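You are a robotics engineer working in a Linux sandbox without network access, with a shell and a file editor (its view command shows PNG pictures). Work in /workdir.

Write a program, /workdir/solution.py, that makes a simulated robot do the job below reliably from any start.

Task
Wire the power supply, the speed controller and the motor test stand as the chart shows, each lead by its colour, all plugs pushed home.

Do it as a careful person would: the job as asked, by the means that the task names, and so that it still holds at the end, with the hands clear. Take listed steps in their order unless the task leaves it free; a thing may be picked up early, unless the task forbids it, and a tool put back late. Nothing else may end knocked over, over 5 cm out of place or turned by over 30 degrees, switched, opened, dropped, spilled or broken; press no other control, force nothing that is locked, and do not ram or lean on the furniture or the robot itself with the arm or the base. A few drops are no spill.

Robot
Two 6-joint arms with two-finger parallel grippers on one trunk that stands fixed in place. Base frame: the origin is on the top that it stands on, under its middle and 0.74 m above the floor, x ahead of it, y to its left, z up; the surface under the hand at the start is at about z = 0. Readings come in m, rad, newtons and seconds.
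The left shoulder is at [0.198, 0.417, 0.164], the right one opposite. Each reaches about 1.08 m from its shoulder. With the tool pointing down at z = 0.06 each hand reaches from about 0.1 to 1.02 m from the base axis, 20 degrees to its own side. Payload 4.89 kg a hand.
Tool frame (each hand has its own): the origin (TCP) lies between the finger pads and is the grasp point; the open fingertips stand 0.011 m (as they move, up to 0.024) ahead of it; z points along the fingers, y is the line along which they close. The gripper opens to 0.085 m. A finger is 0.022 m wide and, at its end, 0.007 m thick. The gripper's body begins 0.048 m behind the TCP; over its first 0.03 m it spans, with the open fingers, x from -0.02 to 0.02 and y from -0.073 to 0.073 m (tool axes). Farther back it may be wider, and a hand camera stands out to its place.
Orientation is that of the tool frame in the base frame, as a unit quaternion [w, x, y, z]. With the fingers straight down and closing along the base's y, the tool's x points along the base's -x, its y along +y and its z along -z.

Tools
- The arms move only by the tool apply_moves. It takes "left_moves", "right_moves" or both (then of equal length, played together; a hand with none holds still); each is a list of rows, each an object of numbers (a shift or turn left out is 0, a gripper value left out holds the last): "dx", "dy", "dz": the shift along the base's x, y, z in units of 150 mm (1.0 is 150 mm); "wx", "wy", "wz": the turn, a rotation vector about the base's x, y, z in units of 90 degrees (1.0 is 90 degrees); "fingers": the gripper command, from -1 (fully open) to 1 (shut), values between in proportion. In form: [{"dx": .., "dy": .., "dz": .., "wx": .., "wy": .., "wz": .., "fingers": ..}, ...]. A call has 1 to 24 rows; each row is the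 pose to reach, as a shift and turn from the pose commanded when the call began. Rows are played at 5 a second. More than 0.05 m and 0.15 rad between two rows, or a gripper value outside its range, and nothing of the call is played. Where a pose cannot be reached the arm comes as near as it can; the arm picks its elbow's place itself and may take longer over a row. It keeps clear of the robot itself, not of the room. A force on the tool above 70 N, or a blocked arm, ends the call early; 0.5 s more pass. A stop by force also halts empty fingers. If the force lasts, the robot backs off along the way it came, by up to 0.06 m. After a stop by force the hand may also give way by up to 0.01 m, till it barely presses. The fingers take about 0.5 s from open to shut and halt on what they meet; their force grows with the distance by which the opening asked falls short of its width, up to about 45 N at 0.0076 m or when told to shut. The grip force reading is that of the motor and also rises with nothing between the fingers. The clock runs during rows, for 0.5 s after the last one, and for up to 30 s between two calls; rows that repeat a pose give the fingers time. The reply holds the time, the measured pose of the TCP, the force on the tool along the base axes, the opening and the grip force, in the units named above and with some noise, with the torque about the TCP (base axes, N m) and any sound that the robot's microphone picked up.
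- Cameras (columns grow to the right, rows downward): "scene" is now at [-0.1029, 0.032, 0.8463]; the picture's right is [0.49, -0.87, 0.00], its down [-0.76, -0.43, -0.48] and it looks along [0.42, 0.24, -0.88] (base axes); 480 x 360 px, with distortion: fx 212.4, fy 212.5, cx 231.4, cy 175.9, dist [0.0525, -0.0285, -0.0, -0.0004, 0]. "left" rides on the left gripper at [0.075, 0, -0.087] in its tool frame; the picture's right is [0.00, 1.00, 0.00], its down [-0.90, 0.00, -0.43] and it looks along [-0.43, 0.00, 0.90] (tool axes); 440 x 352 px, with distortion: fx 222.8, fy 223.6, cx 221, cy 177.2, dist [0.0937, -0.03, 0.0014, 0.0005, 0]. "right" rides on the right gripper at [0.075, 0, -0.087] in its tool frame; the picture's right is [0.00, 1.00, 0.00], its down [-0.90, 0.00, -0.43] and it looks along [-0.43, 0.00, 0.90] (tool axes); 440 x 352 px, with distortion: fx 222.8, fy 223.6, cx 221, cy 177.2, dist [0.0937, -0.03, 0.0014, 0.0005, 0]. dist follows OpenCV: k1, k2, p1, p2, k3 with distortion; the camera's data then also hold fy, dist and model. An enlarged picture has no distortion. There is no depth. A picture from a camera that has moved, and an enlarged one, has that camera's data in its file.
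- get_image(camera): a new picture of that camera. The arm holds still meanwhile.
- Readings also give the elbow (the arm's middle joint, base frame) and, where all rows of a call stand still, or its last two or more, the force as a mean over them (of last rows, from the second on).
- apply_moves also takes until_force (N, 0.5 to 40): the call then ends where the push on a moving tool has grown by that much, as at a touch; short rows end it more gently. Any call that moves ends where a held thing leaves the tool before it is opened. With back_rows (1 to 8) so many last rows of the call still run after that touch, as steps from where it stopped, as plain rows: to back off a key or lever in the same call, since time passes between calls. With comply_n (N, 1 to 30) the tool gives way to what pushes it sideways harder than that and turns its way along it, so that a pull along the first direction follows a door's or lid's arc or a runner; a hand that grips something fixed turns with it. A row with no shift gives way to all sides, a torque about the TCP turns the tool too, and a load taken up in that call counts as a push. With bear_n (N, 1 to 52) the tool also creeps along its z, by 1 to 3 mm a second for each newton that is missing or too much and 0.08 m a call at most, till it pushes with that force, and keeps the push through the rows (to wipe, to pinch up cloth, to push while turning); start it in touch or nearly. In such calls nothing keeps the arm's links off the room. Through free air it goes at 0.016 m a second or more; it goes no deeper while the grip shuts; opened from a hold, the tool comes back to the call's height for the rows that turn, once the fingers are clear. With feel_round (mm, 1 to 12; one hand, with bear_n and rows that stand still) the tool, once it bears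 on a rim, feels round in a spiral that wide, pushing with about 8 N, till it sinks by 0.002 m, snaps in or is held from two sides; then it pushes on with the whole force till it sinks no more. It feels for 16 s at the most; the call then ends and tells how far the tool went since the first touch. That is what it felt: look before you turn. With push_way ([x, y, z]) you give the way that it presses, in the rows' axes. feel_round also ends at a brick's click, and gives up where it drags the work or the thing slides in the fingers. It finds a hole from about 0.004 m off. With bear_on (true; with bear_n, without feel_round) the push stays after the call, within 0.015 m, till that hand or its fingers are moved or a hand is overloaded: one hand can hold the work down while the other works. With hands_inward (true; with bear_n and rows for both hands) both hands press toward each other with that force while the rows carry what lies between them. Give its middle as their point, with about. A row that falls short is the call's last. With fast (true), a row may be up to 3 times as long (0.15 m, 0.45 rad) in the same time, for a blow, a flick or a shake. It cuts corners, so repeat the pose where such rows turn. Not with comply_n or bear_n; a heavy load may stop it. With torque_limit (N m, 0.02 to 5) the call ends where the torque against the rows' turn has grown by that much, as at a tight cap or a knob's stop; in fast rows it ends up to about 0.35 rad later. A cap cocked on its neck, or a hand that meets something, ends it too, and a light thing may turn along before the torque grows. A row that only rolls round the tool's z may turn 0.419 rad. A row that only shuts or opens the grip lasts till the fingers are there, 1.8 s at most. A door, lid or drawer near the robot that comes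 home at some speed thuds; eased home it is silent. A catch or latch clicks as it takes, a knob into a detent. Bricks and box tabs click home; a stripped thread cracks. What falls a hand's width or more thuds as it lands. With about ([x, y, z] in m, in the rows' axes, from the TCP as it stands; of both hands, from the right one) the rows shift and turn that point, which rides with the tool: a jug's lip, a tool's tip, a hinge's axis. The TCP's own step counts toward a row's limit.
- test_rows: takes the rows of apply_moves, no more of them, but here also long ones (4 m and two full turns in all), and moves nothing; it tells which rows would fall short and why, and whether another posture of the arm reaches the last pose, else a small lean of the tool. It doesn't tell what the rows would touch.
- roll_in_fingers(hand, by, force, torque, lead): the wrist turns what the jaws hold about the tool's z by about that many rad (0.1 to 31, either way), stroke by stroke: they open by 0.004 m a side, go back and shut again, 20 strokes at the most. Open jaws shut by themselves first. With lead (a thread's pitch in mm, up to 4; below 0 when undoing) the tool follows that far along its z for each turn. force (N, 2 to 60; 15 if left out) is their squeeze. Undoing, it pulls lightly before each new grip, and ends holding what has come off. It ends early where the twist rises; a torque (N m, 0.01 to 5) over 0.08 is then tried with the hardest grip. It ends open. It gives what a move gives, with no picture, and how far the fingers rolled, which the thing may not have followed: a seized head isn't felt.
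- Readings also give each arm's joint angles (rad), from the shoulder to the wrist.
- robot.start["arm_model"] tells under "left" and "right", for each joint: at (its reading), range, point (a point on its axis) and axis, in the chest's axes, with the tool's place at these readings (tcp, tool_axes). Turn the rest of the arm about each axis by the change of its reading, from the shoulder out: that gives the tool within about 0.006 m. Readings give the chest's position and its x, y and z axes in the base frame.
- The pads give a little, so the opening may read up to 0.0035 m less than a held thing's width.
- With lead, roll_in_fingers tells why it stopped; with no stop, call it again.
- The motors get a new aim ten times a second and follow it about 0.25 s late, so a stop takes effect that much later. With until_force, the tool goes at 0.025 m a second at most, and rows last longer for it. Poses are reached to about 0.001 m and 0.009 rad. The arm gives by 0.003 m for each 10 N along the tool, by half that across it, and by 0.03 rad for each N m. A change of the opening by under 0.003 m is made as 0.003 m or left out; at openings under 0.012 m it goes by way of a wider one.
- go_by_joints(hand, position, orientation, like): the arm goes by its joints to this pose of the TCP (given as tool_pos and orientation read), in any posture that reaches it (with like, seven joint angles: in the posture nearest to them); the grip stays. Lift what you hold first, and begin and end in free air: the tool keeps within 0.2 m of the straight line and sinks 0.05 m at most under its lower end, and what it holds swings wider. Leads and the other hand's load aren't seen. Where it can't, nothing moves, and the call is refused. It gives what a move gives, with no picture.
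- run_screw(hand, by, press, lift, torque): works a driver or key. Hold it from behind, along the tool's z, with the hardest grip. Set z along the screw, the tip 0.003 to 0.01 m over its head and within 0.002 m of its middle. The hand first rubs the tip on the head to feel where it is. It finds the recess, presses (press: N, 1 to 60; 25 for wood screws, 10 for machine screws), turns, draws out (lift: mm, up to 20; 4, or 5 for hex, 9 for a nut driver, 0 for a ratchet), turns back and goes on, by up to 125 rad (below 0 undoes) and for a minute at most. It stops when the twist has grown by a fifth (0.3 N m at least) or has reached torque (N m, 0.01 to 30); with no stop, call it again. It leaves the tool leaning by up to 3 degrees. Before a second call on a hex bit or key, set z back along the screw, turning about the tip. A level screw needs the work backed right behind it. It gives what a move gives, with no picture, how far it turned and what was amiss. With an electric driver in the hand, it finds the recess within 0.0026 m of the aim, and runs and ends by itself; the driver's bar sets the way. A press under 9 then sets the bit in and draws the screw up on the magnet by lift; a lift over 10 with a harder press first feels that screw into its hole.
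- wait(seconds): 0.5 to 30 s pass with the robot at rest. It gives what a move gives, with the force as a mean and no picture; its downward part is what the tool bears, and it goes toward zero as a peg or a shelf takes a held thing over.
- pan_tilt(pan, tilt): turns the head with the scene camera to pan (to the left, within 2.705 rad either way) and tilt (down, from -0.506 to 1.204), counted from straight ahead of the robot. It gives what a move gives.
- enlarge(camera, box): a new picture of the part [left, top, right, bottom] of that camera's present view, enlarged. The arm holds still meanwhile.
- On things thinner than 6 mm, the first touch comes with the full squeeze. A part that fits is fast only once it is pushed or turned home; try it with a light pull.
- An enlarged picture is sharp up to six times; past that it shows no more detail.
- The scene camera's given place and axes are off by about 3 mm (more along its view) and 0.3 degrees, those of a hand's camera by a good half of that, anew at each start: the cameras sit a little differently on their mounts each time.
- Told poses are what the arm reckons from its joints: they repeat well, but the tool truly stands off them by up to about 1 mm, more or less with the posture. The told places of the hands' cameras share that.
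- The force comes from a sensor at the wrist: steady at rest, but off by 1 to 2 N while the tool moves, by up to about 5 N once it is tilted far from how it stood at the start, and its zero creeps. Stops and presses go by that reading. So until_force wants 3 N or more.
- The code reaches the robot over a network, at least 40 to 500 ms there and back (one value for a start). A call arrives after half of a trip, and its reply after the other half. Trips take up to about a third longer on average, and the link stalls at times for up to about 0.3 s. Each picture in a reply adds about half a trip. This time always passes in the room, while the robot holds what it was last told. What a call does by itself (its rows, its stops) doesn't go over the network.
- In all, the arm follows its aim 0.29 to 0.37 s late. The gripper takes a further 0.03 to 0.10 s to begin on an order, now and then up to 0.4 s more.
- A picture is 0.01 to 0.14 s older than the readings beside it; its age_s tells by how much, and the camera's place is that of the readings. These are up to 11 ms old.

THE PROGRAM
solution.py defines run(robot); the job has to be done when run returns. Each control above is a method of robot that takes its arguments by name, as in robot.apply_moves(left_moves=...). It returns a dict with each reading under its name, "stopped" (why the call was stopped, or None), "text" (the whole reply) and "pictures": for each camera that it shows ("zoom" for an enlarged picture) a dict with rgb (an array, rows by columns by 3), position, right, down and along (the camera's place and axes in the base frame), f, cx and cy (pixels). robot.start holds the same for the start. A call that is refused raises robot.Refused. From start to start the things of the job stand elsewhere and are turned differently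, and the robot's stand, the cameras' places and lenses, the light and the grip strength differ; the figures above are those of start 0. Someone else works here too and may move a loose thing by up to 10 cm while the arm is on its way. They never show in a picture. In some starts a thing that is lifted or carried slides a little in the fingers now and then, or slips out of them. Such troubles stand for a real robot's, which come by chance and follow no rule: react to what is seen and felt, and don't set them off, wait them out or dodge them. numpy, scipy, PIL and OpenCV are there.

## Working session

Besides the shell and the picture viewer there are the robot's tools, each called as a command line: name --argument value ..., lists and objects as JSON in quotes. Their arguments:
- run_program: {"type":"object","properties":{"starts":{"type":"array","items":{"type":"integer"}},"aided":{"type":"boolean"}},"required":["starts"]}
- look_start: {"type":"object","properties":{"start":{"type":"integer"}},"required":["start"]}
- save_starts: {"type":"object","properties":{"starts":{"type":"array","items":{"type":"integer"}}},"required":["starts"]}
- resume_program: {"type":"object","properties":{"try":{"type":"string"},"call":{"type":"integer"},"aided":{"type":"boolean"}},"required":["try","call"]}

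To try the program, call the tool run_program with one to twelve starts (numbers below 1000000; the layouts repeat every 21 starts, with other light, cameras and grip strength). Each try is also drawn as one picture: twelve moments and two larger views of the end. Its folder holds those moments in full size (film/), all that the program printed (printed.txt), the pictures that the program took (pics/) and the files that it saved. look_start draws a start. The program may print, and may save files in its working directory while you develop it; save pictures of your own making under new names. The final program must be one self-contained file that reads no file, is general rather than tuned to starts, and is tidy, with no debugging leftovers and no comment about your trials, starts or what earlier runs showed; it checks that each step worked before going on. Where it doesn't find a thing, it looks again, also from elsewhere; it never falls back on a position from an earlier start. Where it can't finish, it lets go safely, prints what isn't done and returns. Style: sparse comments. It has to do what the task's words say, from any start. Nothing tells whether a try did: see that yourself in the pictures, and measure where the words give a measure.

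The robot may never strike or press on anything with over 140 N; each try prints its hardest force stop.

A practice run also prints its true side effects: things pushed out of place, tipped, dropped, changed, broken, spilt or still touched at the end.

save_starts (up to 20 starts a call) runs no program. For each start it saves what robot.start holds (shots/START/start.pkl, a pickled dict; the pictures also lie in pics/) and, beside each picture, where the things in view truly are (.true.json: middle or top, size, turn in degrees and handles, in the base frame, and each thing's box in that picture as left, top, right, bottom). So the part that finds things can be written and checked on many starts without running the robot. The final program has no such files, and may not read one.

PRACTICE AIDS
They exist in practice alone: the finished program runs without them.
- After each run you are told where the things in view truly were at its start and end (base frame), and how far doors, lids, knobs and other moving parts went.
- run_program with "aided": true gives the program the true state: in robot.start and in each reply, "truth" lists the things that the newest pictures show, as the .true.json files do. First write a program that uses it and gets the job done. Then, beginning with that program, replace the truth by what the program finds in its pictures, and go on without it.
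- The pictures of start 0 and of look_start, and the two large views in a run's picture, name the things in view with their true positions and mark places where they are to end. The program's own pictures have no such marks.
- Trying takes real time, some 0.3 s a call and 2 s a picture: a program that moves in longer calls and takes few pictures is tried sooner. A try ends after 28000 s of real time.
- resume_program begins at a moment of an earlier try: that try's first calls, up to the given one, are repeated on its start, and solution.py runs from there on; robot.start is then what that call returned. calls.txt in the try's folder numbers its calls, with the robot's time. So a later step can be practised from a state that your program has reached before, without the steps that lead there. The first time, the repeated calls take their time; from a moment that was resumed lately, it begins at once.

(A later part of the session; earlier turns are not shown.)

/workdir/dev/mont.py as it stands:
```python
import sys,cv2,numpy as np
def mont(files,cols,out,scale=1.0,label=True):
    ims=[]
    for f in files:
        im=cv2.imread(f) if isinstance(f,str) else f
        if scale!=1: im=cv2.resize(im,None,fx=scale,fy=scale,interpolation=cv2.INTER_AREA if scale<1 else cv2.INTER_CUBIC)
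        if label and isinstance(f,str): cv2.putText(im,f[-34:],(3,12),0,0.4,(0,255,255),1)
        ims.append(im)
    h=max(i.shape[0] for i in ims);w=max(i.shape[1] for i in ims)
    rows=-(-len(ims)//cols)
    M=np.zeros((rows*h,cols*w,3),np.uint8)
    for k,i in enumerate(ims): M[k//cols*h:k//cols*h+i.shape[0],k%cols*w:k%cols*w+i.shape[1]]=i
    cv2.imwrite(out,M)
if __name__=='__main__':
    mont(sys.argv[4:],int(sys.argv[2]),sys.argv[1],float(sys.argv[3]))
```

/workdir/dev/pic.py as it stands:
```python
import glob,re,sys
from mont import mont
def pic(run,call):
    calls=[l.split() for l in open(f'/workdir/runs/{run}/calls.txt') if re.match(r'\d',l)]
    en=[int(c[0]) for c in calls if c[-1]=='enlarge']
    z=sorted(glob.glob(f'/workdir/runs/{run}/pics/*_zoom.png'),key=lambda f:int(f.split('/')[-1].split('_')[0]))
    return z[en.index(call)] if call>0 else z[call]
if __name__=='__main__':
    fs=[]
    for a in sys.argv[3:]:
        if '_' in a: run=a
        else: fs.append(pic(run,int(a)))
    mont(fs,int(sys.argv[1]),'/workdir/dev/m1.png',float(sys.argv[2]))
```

run_program --starts '[94,95,96,97,98,100,102,103,104,107,112,114]'

```text
start 94: the program ran to its end; ended at 744 s after 264 calls; force stops 0; side effects: none; picture: runs/041_start94/film.png
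truly, at the start (base frame, m): red test lead middle [0.449, 0.034, 0.003]; red banana plug middle [0.429, 0.206, 0.006], turned 8.0 degrees; red banana plug middle [0.469, -0.139, 0.006], turned 10.0 degrees; black test lead middle [0.4, 0.467, 0.003]; black banana plug middle [0.467, 0.624, 0.006], turned -13.0 degrees; black banana plug middle [0.326, 0.313, 0.006], turned 8.0 degrees; yellow test lead middle [0.32, 0.056, 0.003]; yellow banana plug middle [0.316, 0.23, 0.006], turned 2.0 degrees; yellow banana plug middle [0.323, -0.118, 0.006], turned 177.0 degrees; blue test lead middle [0.434, 0.276, 0.003]; blue banana plug middle [0.444, 0.45, 0.006], turned -1.0 degrees; blue banana plug middle [0.424, 0.103, 0.006], turned 4.0 degrees; white test lead middle [0.34, 0.487, 0.005]; white banana plug middle [0.348, 0.658, 0.006], turned 170.0 degrees; white banana plug middle [0.363, 0.314, 0.006], turned 9.0 degrees; retract box middle [0.255, 0.855, 0.016], turned -90.0 degrees
truly, at the end (base frame, m): red test lead middle [0.218, 0.478, 0.087]; red banana plug middle [0.225, 0.58, 0.07], turned 8.0 degrees; red banana plug middle [0.225, 0.39, 0.046], turned 5.0 degrees; black test lead middle [0.214, 0.43, 0.09]; black banana plug middle [0.225, 0.53, 0.07], turned 72.0 degrees; black banana plug middle [0.225, 0.345, 0.046], turned -9.0 degrees; yellow test lead middle [0.216, 0.143, 0.092]; yellow banana plug middle [0.225, 0.015, 0.046], turned -179.0 degrees; yellow banana plug middle [0.225, 0.28, 0.046], turned 108.0 degrees; blue test lead middle [0.182, 0.134, 0.078]; blue banana plug middle [0.225, 0.235, 0.046], turned -94.0 degrees; blue banana plug middle [0.225, 0.06, 0.046], turned 3.0 degrees; white test lead middle [0.202, 0.092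, 0.089]; white banana plug middle [0.225, -0.03, 0.046], turned -97.0 degrees; white banana plug middle [0.225, 0.19, 0.046], turned 4.0 degrees; wiring chart middle [0.595, 0.314, 0.133], turned -82.0 degrees

start 95: the program ran to its end; ended at 939 s after 321 calls; force stops 0; side effects: none; picture: runs/041_start95/film.png
truly, at the start (base frame, m): red test lead middle [0.328, -0.085, 0.003]; red banana plug middle [0.353, 0.087, 0.006], turned -7.0 degrees; red banana plug middle [0.303, -0.258, 0.006], turned -5.0 degrees; black test lead middle [0.281, 0.493, 0.003]; black banana plug middle [0.322, 0.324, 0.006], turned 16.0 degrees; yellow test lead middle [0.333, 0.073, 0.003]; yellow banana plug middle [0.33, 0.247, 0.006], turned 1.0 degrees; yellow banana plug middle [0.334, -0.101, 0.006], turned 179.0 degrees; blue test lead middle [0.391, 0.209, 0.003]; blue banana plug middle [0.395, 0.383, 0.006], turned 0.0 degrees; blue banana plug middle [0.387, 0.035, 0.006], turned 1.0 degrees; white test lead middle [0.381, 0.409, 0.003]; white banana plug middle [0.377, 0.583, 0.006], turned 3.0 degrees; white banana plug middle [0.385, 0.236, 0.006], turned 4.0 degrees; wiring chart middle [0.543, 0.276, 0.133], turned -88.0 degrees
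truly, at the end (base frame, m): red test lead middle [0.219, 0.43, 0.085]; red banana plug middle [0.225, 0.34, 0.046], turned 167.0 degrees; black test lead middle [0.247, 0.368, 0.119]; black banana plug middle [0.225, 0.295, 0.046], turned 41.0 degrees; yellow test lead middle [0.218, 0.097, 0.093]; yellow banana plug middle [0.225, 0.23, 0.046], turned -179.0 degrees; yellow banana plug middle [0.225, -0.035, 0.046], turned -172.0 degrees; blue test lead middle [0.186, 0.081, 0.075]; blue banana plug middle [0.225, 0.185, 0.046], turned -80.0 degrees; blue banana plug middle [0.225, 0.01, 0.046], turned 0.0 degrees; white test lead middle [0.202, 0.04, 0.09]; white banana plug middle [0.225, -0.08, 0.046], turned -92.0 degrees; white banana plug middle [0.225, 0.14, 0.046], turned 5.0 degrees; wiring chart middle [0.543, 0.276, 0.133], turned -88.0 degrees

start 96: the program ran to its end; ended at 882 s after 320 calls; force stops 0; side effects: none; picture: runs/041_start96/film.png
truly, at the start (base frame, m): red test lead middle [0.491, -0.002, 0.003]; red banana plug middle [0.464, 0.17, 0.006], turned 10.0 degrees; red banana plug middle [0.518, -0.174, 0.006], turned 12.0 degrees; black test lead middle [0.307, 0.366, 0.003]; black banana plug middle [0.297, 0.54, 0.006], turned 5.0 degrees; black banana plug middle [0.318, 0.193, 0.006], turned 6.0 degrees; yellow test lead middle [0.366, -0.123, 0.003]; yellow banana plug middle [0.326, 0.046, 0.006], turned 14.0 degrees; yellow banana plug middle [0.405, -0.293, 0.006], turned -171.0 degrees; blue test lead middle [0.401, 0.231, 0.003]; blue banana plug middle [0.4, 0.405, 0.006], turned 2.0 degrees; blue banana plug middle [0.402, 0.057, 0.006], turned 2.0 degrees; white test lead middle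 [0.377, 0.367, 0.003]; white banana plug middle [0.394, 0.541, 0.006], turned -4.0 degrees; white banana plug middle [0.361, 0.194, 0.006], turned -3.0 degrees; wiring chart middle [0.598, 0.161, 0.133], turned -87.0 degrees
truly, at the end (base frame, m): red test lead middle [0.239, 0.316, 0.099]; red banana plug middle [0.225, 0.43, 0.07], turned 159.0 degrees; red banana plug middle [0.225, 0.24, 0.046], turned 21.0 degrees; black test lead middle [0.241, 0.267, 0.106]; black banana plug middle [0.225, 0.38, 0.07], turned 172.0 degrees; black banana plug middle [0.225, 0.195, 0.046], turned 8.0 degrees; yellow test lead middle [0.226, -0.006, 0.088]; yellow banana plug middle [0.225, -0.135, 0.046], turned -179.0 degrees; yellow banana plug middle [0.225, 0.13, 0.046], turned 120.0 degrees; blue test lead middle [0.186, -0.018, 0.07]; blue banana plug middle [0.225, 0.085, 0.046], turned -44.0 degrees; blue banana plug middle [0.225, -0.09, 0.046], turned 6.0 degrees; white test lead middle [0.207, -0.06, 0.092]; white banana plug middle [0.225, -0.18, 0.046], turned -99.0 degrees; white banana plug middle [0.225, 0.04, 0.046], turned 4.0 degrees; wiring chart middle [0.598, 0.161, 0.133], turned -87.0 degrees
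Trying again: no room to take the red plug

start 97: the program ran to its end; ended at 828 s after 279 calls; force stops 0; side effects: none; picture: runs/041_start97/film.png
truly, at the start (base frame, m): red test lead middle [0.413, 0.055, 0.003]; red banana plug middle [0.426, 0.228, 0.006], turned -3.0 degrees; red banana plug middle [0.4, -0.119, 0.006], turned -1.0 degrees; black test lead middle [0.324, 0.427, 0.003]; black banana plug middle [0.322, 0.601, 0.006], turned 2.0 degrees; black banana plug middle [0.326, 0.253, 0.006], turned 3.0 degrees; yellow test lead middle [0.3, 0.1, 0.003]; yellow banana plug middle [0.294, 0.274, 0.006], turned 3.0 degrees; yellow banana plug middle [0.306, -0.074, 0.006], turned 178.0 degrees; blue test lead middle [0.396, 0.209, 0.003]; blue banana plug middle [0.409, 0.383, 0.006], turned -1.0 degrees; blue banana plug middle [0.365, 0.037, 0.006], turned -13.0 degrees; white test lead middle [0.387, 0.404, 0.003]; white banana plug middle [0.384, 0.579, 0.006], turned 4.0 degrees; white banana plug middle [0.389, 0.23, 0.006], turned 5.0 degrees; wiring chart middle [0.551, 0.244, 0.133], turned -92.0 degrees
truly, at the end (base frame, m): red test lead middle [0.218, 0.431, 0.083]; red banana plug middle [0.225, 0.53, 0.07], turned 29.0 degrees; red banana plug middle [0.225, 0.34, 0.046], turned -2.0 degrees; black test lead middle [0.248, 0.368, 0.105]; black banana plug middle [0.225, 0.295, 0.046], turned 38.0 degrees; yellow test lead middle [0.218, 0.095, 0.096]; yellow banana plug middle [0.225, 0.23, 0.046], turned -135.0 degrees; yellow banana plug middle [0.225, -0.035, 0.046], turned 10.0 degrees; blue test lead middle [0.184, 0.082, 0.095]; blue banana plug middle [0.225, 0.185, 0.046], turned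 -119.0 degrees; blue banana plug middle [0.225, 0.01, 0.046], turned 4.0 degrees; white test lead middle [0.209, 0.039, 0.1]; white banana plug middle [0.225, -0.08, 0.046], turned -121.0 degrees; white banana plug middle [0.225, 0.14, 0.046], turned 3.0 degrees; wiring chart middle [0.551, 0.244, 0.133], turned -92.0 degrees

start 98: the program ran to its end; ended at 1125 s after 384 calls; force stops 0; side effects: none; picture: runs/041_start98/film.png
truly, at the start (base frame, m): red test lead middle [0.358, 0.18, 0.003]; red banana plug middle [0.365, 0.354, 0.006], turned -1.0 degrees; red banana plug middle [0.35, 0.006, 0.006], turned 1.0 degrees; black test lead middle [0.305, 0.676, 0.003]; black banana plug middle [0.283, 0.848, 0.006], turned 9.0 degrees; black banana plug middle [0.327, 0.503, 0.006], turned 10.0 degrees; yellow test lead middle [0.308, 0.18, 0.003]; yellow banana plug middle [0.313, 0.354, 0.006], turned -1.0 degrees; yellow banana plug middle [0.301, 0.006, 0.006], turned 174.0 degrees; blue test lead middle [0.415, 0.456, 0.003]; blue banana plug middle [0.442, 0.628, 0.006], turned -7.0 degrees; blue banana plug middle [0.388, 0.285, 0.006], turned -7.0 degrees; white test lead middle [0.381, 0.609, 0.003]; white banana plug middle [0.396, 0.782, 0.006], turned -3.0 degrees; wiring chart middle [0.547, 0.298, 0.133], turned -89.0 degrees; retract box middle [0.255, 1.005, 0.016], turned -90.0 degrees
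truly, at the end (base frame, m): yellow test lead middle [0.237, 0.299, 0.095]; yellow banana plug middle [0.225, 0.165, 0.046], turned 180.0 degrees; blue test lead middle [0.229, 0.275, 0.089]; blue banana plug middle [0.225, 0.21, 0.046], turned -168.0 degrees; white test lead middle [0.224, 0.241, 0.088]; white banana plug middle [0.225, 0.12, 0.046], turned -133.0 degrees; white banana plug middle [0.225, 0.34, 0.046], turned -14.0 degrees; wiring chart middle [0.547, 0.298, 0.133], turned -89.0 degrees
Trying again: the red plug does not go home in supply +

start 100: the program ran to its end; ended at 847 s after 283 calls; force stops 0; side effects: none; picture: runs/041_start100/film.png
truly, at the start (base frame, m): red test lead middle [0.43, 0.151, 0.003]; red banana plug middle [0.425, 0.325, 0.006], turned 3.0 degrees; red banana plug middle [0.435, -0.023, 0.006], turned 5.0 degrees; black test lead middle [0.299, 0.54, 0.003]; black banana plug middle [0.299, 0.714, 0.006], turned 2.0 degrees; black banana plug middle [0.299, 0.366, 0.006], turned 2.0 degrees; yellow test lead middle [0.314, 0.121, 0.003]; yellow banana plug middle [0.313, 0.295, 0.006], turned 1.0 degrees; yellow banana plug middle [0.315, -0.053, 0.006], turned 176.0 degrees; blue test lead middle [0.423, 0.429, 0.003]; blue banana plug middle [0.444, 0.602, 0.006], turned -5.0 degrees; blue banana plug middle [0.402, 0.257, 0.006], turned -5.0 degrees; white test lead middle [0.385, 0.508, 0.003]; white banana plug middle [0.396, 0.681, 0.006], turned -2.0 degrees; white banana plug middle [0.375, 0.334, 0.006], turned -1.0 degrees; wiring chart middle [0.58, 0.197, 0.133], turned -82.0 degrees
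truly, at the end (base frame, m): red test lead middle [0.22, 0.518, 0.1]; red banana plug middle [0.225, 0.63, 0.07], turned 60.0 degrees; red banana plug middle [0.225, 0.44, 0.046], turned 3.0 degrees; yellow test lead middle [0.227, 0.205, 0.085]; yellow banana plug middle [0.225, 0.33, 0.046], turned 162.0 degrees; yellow banana plug middle [0.225, 0.065, 0.046], turned 48.0 degrees; blue test lead middle [0.183, 0.184, 0.085]; blue banana plug middle [0.225, 0.11, 0.046], turned -177.0 degrees; blue banana plug middle [0.225, 0.285, 0.046], turned 107.0 degrees; white test lead middle [0.202, 0.141, 0.091]; white banana plug middle [0.225, 0.02, 0.046], turned -104.0 degrees; white banana plug middle [0.225, 0.24, 0.046], turned 16.0 degrees; wiring chart middle [0.58, 0.197, 0.133], turned -82.0 degrees

start 102: the program ran to its end; ended at 955 s after 296 calls; force stops 0; side effects: none; picture: runs/041_start102/film.png
truly, at the start (base frame, m): red test lead middle [0.313, 0.024, 0.003]; red banana plug middle [0.326, 0.195, 0.006], turned 4.0 degrees; red banana plug middle [0.276, -0.146, 0.006], turned -11.0 degrees; black test lead middle [0.304, 0.523, 0.003]; black banana plug middle [0.294, 0.697, 0.006], turned 5.0 degrees; black banana plug middle [0.315, 0.35, 0.006], turned 6.0 degrees; yellow test lead middle [0.371, 0.1, 0.003]; yellow banana plug middle [0.347, 0.272, 0.006], turned 11.0 degrees; yellow banana plug middle [0.396, -0.072, 0.006], turned -171.0 degrees; blue test lead middle [0.412, 0.206, 0.003]; blue banana plug middle [0.413, 0.378, 0.006], turned -6.0 degrees; blue banana plug middle [0.459, 0.046, 0.006], turned -152.0 degrees; white test lead middle [0.372, 0.536, 0.003]; white banana plug middle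 [0.392, 0.709, 0.006], turned -5.0 degrees; white banana plug middle [0.352, 0.364, 0.006], turned -4.0 degrees; wiring chart middle [0.578, 0.28, 0.133], turned -85.0 degrees
truly, at the end (base frame, m): red test lead middle [0.217, 0.528, 0.087]; red banana plug middle [0.225, 0.44, 0.046], turned 174.0 degrees; red banana plug middle [0.225, 0.63, 0.07], turned -117.0 degrees; black test lead middle [0.221, 0.471, 0.109]; black banana plug middle [0.225, 0.58, 0.07], turned 60.0 degrees; black banana plug middle [0.225, 0.395, 0.046], turned 9.0 degrees; yellow test lead middle [0.227, 0.205, 0.085]; yellow banana plug middle [0.225, 0.065, 0.046], turned -131.0 degrees; yellow banana plug middle [0.225, 0.33, 0.046], turned -6.0 degrees; blue test lead middle [0.182, 0.183, 0.083]; blue banana plug middle [0.225, 0.11, 0.046], turned -178.0 degrees; blue banana plug middle [0.225, 0.285, 0.046], turned 96.0 degrees; white test lead middle [0.203, 0.141, 0.092]; white banana plug middle [0.225, 0.02, 0.046], turned -92.0 degrees; white banana plug middle [0.225, 0.24, 0.046], turned 12.0 degrees; wiring chart middle [0.578, 0.28, 0.133], turned -85.0 degrees

start 103: the program ran to its end; ended at 1042 s after 352 calls; force stops 0; side effects: none; picture: runs/041_start103/film.png
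truly, at the start (base frame, m): red test lead middle [0.39, 0.085, 0.003]; red banana plug middle [0.366, 0.256, 0.006], turned -159.0 degrees; red banana plug middle [0.413, -0.088, 0.006], turned 8.0 degrees; black test lead middle [0.284, 0.613, 0.003]; black banana plug middle [0.272, 0.786, 0.006], turned 5.0 degrees; black banana plug middle [0.296, 0.439, 0.006], turned 6.0 degrees; yellow test lead middle [0.334, 0.178, 0.003]; yellow banana plug middle [0.333, 0.351, 0.006], turned 1.0 degrees; yellow banana plug middle [0.335, 0.003, 0.006], turned 168.0 degrees; blue test lead middle [0.397, 0.278, 0.003]; blue banana plug middle [0.416, 0.451, 0.006], turned 173.0 degrees; blue banana plug middle [0.379, 0.105, 0.006], turned -4.0 degrees; white test lead middle [0.341, 0.613, 0.003]; white banana plug middle [0.334, 0.787, 0.006], turned 4.0 degrees; white banana plug middle [0.349, 0.439, 0.006], turned 5.0 degrees; retract box middle [0.255, 0.955, 0.016], turned -90.0 degrees
truly, at the end (base frame, m): red test lead middle [0.189, 0.592, 0.09]; red banana plug middle [0.225, 0.68, 0.07], turned 10.0 degrees; black test lead middle [0.211, 0.53, 0.099]; black banana plug middle [0.225, 0.445, 0.046], turned 173.0 degrees; black banana plug middle [0.225, 0.63, 0.07], turned -136.0 degrees; yellow test lead middle [0.227, 0.254, 0.085]; yellow banana plug middle [0.225, 0.38, 0.046], turned -177.0 degrees; yellow banana plug middle [0.225, 0.115, 0.046], turned 46.0 degrees; blue test lead middle [0.212, 0.242, 0.069]; blue banana plug middle [0.225, 0.16, 0.046], turned 180.0 degrees; blue banana plug middle [0.225, 0.335, 0.046], turned -134.0 degrees; white test lead middle [0.215, 0.188, 0.102]; white banana plug middle [0.225, 0.07, 0.046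], turned -110.0 degrees; white banana plug middle [0.225, 0.29, 0.046], turned -30.0 degrees; wiring chart middle [0.592, 0.366, 0.133], turned -80.0 degrees
Trying again: the white plug is not where it should be

start 104: the program ran to its end; ended at 901 s after 306 calls; force stops 0; side effects: none; picture: runs/041_start104/film.png
truly, at the start (base frame, m): red test lead middle [0.373, 0.178, 0.003]; red banana plug middle [0.369, 0.351, 0.006], turned 3.0 degrees; red banana plug middle [0.377, 0.004, 0.006], turned 4.0 degrees; black test lead middle [0.374, 0.662, 0.003]; black banana plug middle [0.323, 0.501, 0.006], turned 159.0 degrees; yellow test lead middle [0.314, 0.197, 0.003]; yellow banana plug middle [0.317, 0.37, 0.006], turned 0.0 degrees; yellow banana plug middle [0.31, 0.023, 0.006], turned 174.0 degrees; blue test lead middle [0.404, 0.452, 0.003]; blue banana plug middle [0.432, 0.624, 0.006], turned -17.0 degrees; blue banana plug middle [0.411, 0.279, 0.006], turned 21.0 degrees; white test lead middle [0.367, 0.611, 0.004]; white banana plug middle [0.369, 0.436, 0.006], turned 174.0 degrees; wiring chart middle [0.546, 0.336, 0.133], turned -89.0 degrees
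truly, at the end (base frame, m): red test lead middle [0.216, 0.628, 0.089]; red banana plug middle [0.225, 0.54, 0.046], turned -178.0 degrees; black test lead middle [0.21, 0.599, 0.075]; black banana plug middle [0.225, 0.495, 0.046], turned -27.0 degrees; yellow test lead middle [0.228, 0.298, 0.09]; yellow banana plug middle [0.225, 0.165, 0.046], turned -180.0 degrees; blue test lead middle [0.226, 0.276, 0.093]; blue banana plug middle [0.225, 0.385, 0.046], turned 136.0 degrees; blue banana plug middle [0.225, 0.21, 0.046], turned 9.0 degrees; white test lead middle [0.208, 0.238, 0.087]; white banana plug middle [0.225, 0.12, 0.046], turned -42.0 degrees; wiring chart middle [0.546, 0.336, 0.133], turned -89.0 degrees
Trying again: the black plug is not where it should be

start 107: the program ran to its end; ended at 839 s after 307 calls; force stops 0; side effects: none; picture: runs/041_start107/film.png
truly, at the start (base frame, m): red test lead middle [0.324, 0.011, 0.003]; red banana plug middle [0.365, 0.181, 0.006], turned -15.0 degrees; red banana plug middle [0.274, -0.156, 0.006], turned -23.0 degrees; black test lead middle [0.291, 0.596, 0.003]; black banana plug middle [0.28, 0.769, 0.006], turned 5.0 degrees; black banana plug middle [0.302, 0.422, 0.006], turned 6.0 degrees; yellow test lead middle [0.244, 0.183, 0.02]; yellow banana plug middle [0.296, 0.341, 0.006], turned 178.0 degrees; yellow banana plug middle [0.127, 0.075, 0.008], turned -54.0 degrees; blue test lead middle [0.415, 0.279, 0.003]; blue banana plug middle [0.418, 0.453, 0.006], turned 1.0 degrees; blue banana plug middle [0.412, 0.105, 0.006], turned 1.0 degrees; white test lead middle [0.339, 0.588, 0.003]; white banana plug middle [0.339, 0.762, 0.006], turned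 2.0 degrees; white banana plug middle [0.34, 0.414, 0.006], turned 3.0 degrees; retract box middle [0.255, 0.905, 0.016], turned -90.0 degrees
truly, at the end (base frame, m): red test lead middle [0.211, 0.521, 0.096]; black test lead middle [0.215, 0.469, 0.103]; black banana plug middle [0.225, 0.58, 0.07], turned 95.0 degrees; black banana plug middle [0.225, 0.395, 0.046], turned 8.0 degrees; yellow test lead middle [0.228, 0.203, 0.081]; yellow banana plug middle [0.225, 0.33, 0.046], turned 50.0 degrees; yellow banana plug middle [0.225, 0.065, 0.046], turned 131.0 degrees; blue test lead middle [0.183, 0.182, 0.085]; blue banana plug middle [0.225, 0.285, 0.046], turned -70.0 degrees; blue banana plug middle [0.225, 0.11, 0.046], turned 4.0 degrees; white test lead middle [0.211, 0.139, 0.098]; white banana plug middle [0.225, 0.24, 0.046], turned -164.0 degrees; white banana plug middle [0.225, 0.02, 0.046], turned 111.0 degrees; wiring chart middle [0.56, 0.26, 0.133], turned -84.0 degrees

start 112: the program ran to its end; ended at 770 s after 283 calls; force stops 0; side effects: none; picture: runs/041_start112/film.png
truly, at the start (base frame, m): red test lead middle [0.373, -0.017, 0.003]; red banana plug middle [0.37, 0.157, 0.006], turned 2.0 degrees; red banana plug middle [0.376, -0.191, 0.006], turned 4.0 degrees; black test lead middle [0.308, 0.459, 0.003]; black banana plug middle [0.321, 0.627, 0.006], turned 9.0 degrees; black banana plug middle [0.303, 0.292, 0.006], turned -174.0 degrees; yellow test lead middle [0.321, -0.067, 0.003]; yellow banana plug middle [0.305, 0.107, 0.006], turned 6.0 degrees; yellow banana plug middle [0.338, -0.24, 0.006], turned -179.0 degrees; blue test lead middle [0.404, 0.203, 0.003]; blue banana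 plug middle [0.392, 0.376, 0.006], turned 6.0 degrees; blue banana plug middle [0.417, 0.029, 0.006], turned 6.0 degrees; white test lead middle [0.313, 0.389, 0.004]; white banana plug middle [0.284, 0.558, 0.006], turned 15.0 degrees; white banana plug middle [0.329, 0.216, 0.006], turned -174.0 degrees; wiring chart middle [0.551, 0.311, 0.133], turned -85.0 degrees
truly, at the end (base frame, m): red test lead middle [0.224, 0.423, 0.084]; red banana plug middle [0.225, 0.34, 0.046], turned -10.0 degrees; black test lead middle [0.245, 0.381, 0.082]; black banana plug middle [0.225, 0.295, 0.046], turned -151.0 degrees; yellow test lead middle [0.217, 0.093, 0.092]; yellow banana plug middle [0.225, -0.035, 0.046], turned -178.0 degrees; yellow banana plug middle [0.225, 0.23, 0.046], turned 128.0 degrees; blue test lead middle [0.183, 0.082, 0.081]; blue banana plug middle [0.225, 0.185, 0.046], turned -100.0 degrees; blue banana plug middle [0.225, 0.01, 0.046], turned 3.0 degrees; white test lead middle [0.207, 0.039, 0.093]; white banana plug middle [0.225, 0.14, 0.046], turned 176.0 degrees; white banana plug middle [0.225, -0.08, 0.046], turned 92.0 degrees; wiring chart middle [0.551, 0.311, 0.133], turned -85.0 degrees

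start 114: the program ran to its end; ended at 1018 s after 345 calls; force stops 0; side effects: none; picture: runs/041_start114/film.png
truly, at the start (base frame, m): red test lead middle [0.438, 0.158, 0.003]; red banana plug middle [0.459, 0.331, 0.006], turned -6.0 degrees; red banana plug middle [0.415, -0.015, 0.006], turned -4.0 degrees; black test lead middle [0.427, 0.455, 0.003]; black banana plug middle [0.428, 0.629, 0.006], turned 1.0 degrees; black banana plug middle [0.427, 0.281, 0.006], turned 2.0 degrees; yellow test lead middle [0.36, 0.051, 0.003]; yellow banana plug middle [0.331, 0.223, 0.006], turned 11.0 degrees; yellow banana plug middle [0.39, -0.12, 0.006], turned -175.0 degrees; blue test lead middle [0.405, 0.299, 0.003]; blue banana plug middle [0.394, 0.473, 0.006], turned 5.0 degrees; blue banana plug middle [0.409, 0.125, 0.006], turned 170.0 degrees; white test lead middle [0.375, 0.542, 0.003]; white banana plug middle [0.359, 0.715, 0.006], turned 7.0 degrees; white banana plug middle [0.391, 0.369, 0.006], turned 8.0 degrees; retract box middle [0.255, 0.905, 0.016], turned -90.0 degrees
truly, at the end (base frame, m): red test lead middle [0.215, 0.528, 0.08]; red banana plug middle [0.225, 0.44, 0.046], turned -176.0 degrees; red banana plug middle [0.225, 0.63, 0.07], turned -171.0 degrees; black test lead middle [0.224, 0.472, 0.092]; black banana plug middle [0.225, 0.395, 0.046], turned -178.0 degrees; black banana plug middle [0.225, 0.58, 0.07], turned -80.0 degrees; yellow test lead middle [0.228, 0.206, 0.083]; yellow banana plug middle [0.225, 0.33, 0.046], turned 169.0 degrees; yellow banana plug middle [0.225, 0.066, 0.046], turned 40.0 degrees; blue test lead middle [0.181, 0.183, 0.083]; blue banana plug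 middle [0.225, 0.11, 0.046], turned -176.0 degrees; blue banana plug middle [0.225, 0.285, 0.046], turned 112.0 degrees; white test lead middle [0.215, 0.141, 0.091]; white banana plug middle [0.225, 0.02, 0.046], turned -48.0 degrees; white banana plug middle [0.225, 0.24, 0.046], turned 12.0 degrees; wiring chart middle [0.609, 0.353, 0.133], turned -84.0 degrees
Trying again: the arm was held up
```

```bash
cd /workdir/dev; ls; ls parts; ls ../runs | tail -30
```

```text
_state.py
base0.py
base1.py
build.py
cache.pkl
cam.py
chart.py
col.py
e1.py
e10.py
e2.py
e3.py
e4.py
e5.py
e6.py
e7.py
e8.py
e9.py
geo.py
hits.py
hook.py
lands.py
lay.py
m1.png
m2.png
mkcache.py
mkx.py
mont.py
off.py
p1.py
p2.py
parts
parts_v1
parts_v2
parts_v3
parts_v4
parts_v5
parts_v6
parts_v7
parts_v8
parts_v9
patch.py
pic.py
seats.py
shoves.py
stat1.py
t3.py
t4.py
t_arm.py
t_cords.py
t_dbg.py
t_far.py
t_hold.py
t_mount.py
t_p2.py
t_pinch.py
t_plan.py
t_plug.py
t_row.py
t_stand.py
t_surv.py
t_tight.py
tp_new.txt
tp_new2.txt
tp_old.txt
turns.py
x1.py
x10.py
x11.py
x12.py
x2.py
x3.py
x4.py
x5.py
x6.py
x7.py
x8.py
x9.py
a_head.py
b_view.py
c_arm.py
d_job.py
034_start78
035_start78
036_start78
037_start78
038_start67
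039_start101
039_start84
039_start85
039_start86
039_start87
039_start88
039_start89
039_start90
039_start91
039_start92
039_start93
039_start99
040_start86
041_start100
041_start102
041_start103
041_start104
041_start107
041_start112
041_start114
041_start94
041_start95
041_start96
041_start97
041_start98
```

```bash
cd /workdir/dev; python3 pic.py 6 .62 $(for s in 94 95 96 97 98 100; do echo 041_start$s -3 -2 -1; done); ls -la m1.png
```

```text
-rw-r--r-- 1 agent agent 1466779 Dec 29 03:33 m1.png
```

View /workdir/dev/m1.png

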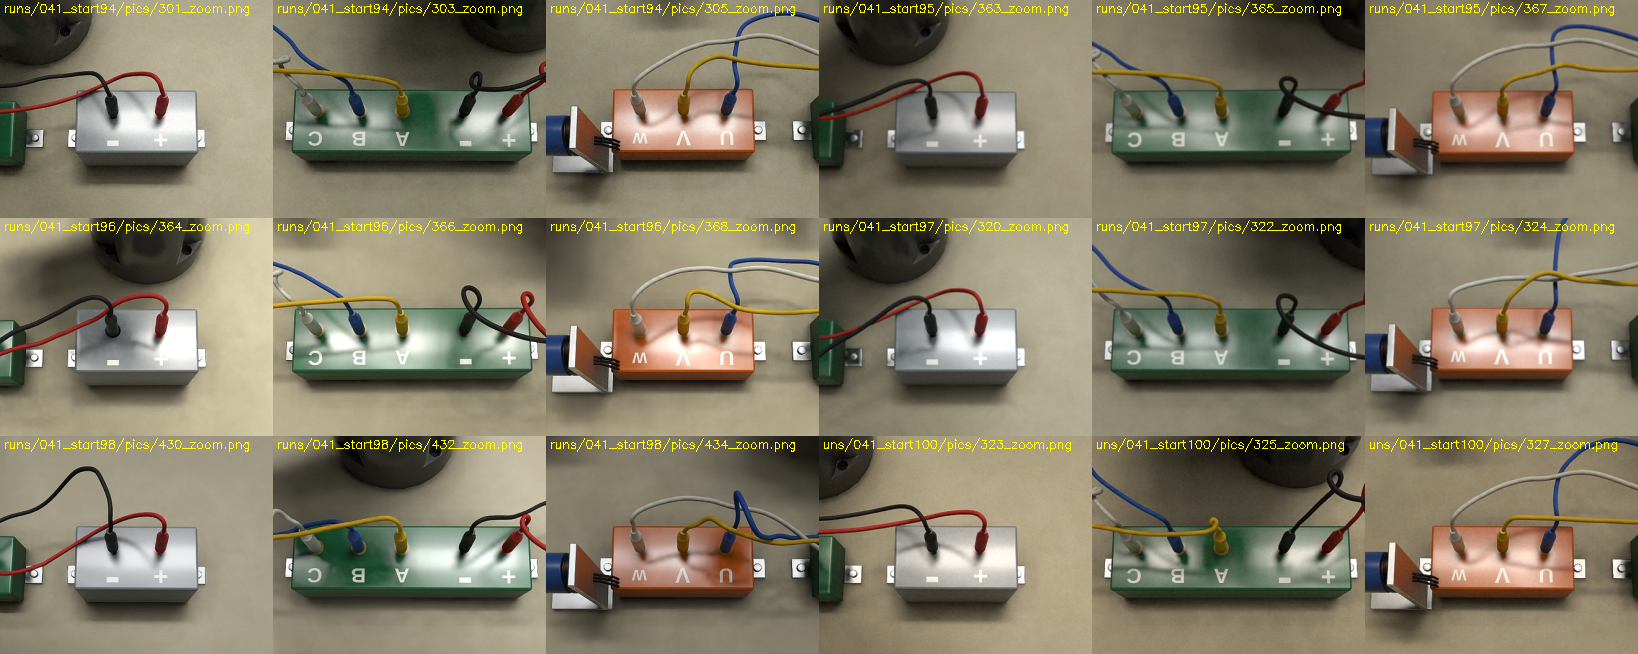

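```bash
cd /workdir/dev; python3 pic.py 6 .62 $(for s in 102 103 104 107 112 114; do echo 041_start$s -3 -2 -1; done); for s in 98 114; do echo == $s; cat ../runs/041_start$s/printed.txt | tail -20; grep "CHOSE\|LAY\|SETBACK\|DOUBT\|DRAW\|limit\|SNAG\|SWEEP\|leant\|pop\|shoved.*False" ../runs/041_start$s/log.txt | cut -c1-220; done
```

```text
== 98
Trying again: the red plug does not go home in supply +
CHOSE red (0.0, array([0.3648, 0.3657]), 0)
SWEEP supply + [-1.      0.0009  0.    ] [-0.054  0.     0.   ]
SWEEP supply + [-0.0009 -1.      0.    ] [-0.    -0.054  0.   ]
      shoved 2.7 False
SWEEP supply + [ 1.     -0.0009 -0.    ] [ 0.054 -0.     0.   ]
      shoved 3.0 False
SETBACK the red plug does not go home in supply +
CHOSE red (0.04, array([0.3491, 0.7678]), 0)
CHOSE blue (0.02, array([0.4434, 0.6372]), 0)
CHOSE white (0.02, array([0.3646, 0.4265]), 0)
LAY [0.3545 0.4899 0.006 ] 89.94933880810464
CHOSE black (0.31, array([0.328 , 0.4941]), 349)
SWEEP supply - [-1.      0.0009  0.    ] [-0.054  0.     0.   ]
SWEEP supply - [-0.0009 -1.      0.    ] [-0.    -0.046  0.   ]
CHOSE yellow (0.2, array([0.3136, 0.3633]), 11)
== 114
Trying again: the arm was held up
CHOSE red (0.0, array([0.4605, 0.3403]), 360)
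SWEEP controller + [-1.      0.0003  0.    ] [-0.054  0.     0.   ]
SWEEP controller + [-0.0003 -1.      0.    ] [-0.    -0.054  0.   ]
SWEEP controller + [ 1.     -0.0003 -0.    ] [ 0.054 -0.     0.   ]
LAY [0.3545 0.2893 0.006 ] -90.01931749815456
CHOSE black (0.0, array([0.4279, 0.6403]), 0)
SNAG stopped in row 5 (left hand): the force on the tool changed by as much as was asked; the commanded pose now lies on the row's line, as far along as the tool got
SETBACK the arm was held up
CHOSE black (1.72, array([0.3608, 0.2066]), 180)
LAY [0.3545 0.2443 0.006 ] -90.01931749815456
CHOSE blue (0.16, array([0.3932, 0.4841]), 0)
CHOSE white (0.0, array([0.391 , 0.3581]), 0)
CHOSE yellow (0.0, array([0.3232, 0.2299]), 0)
LAY [0.3546 0.5093 0.006 ] 89.98068250184544
```

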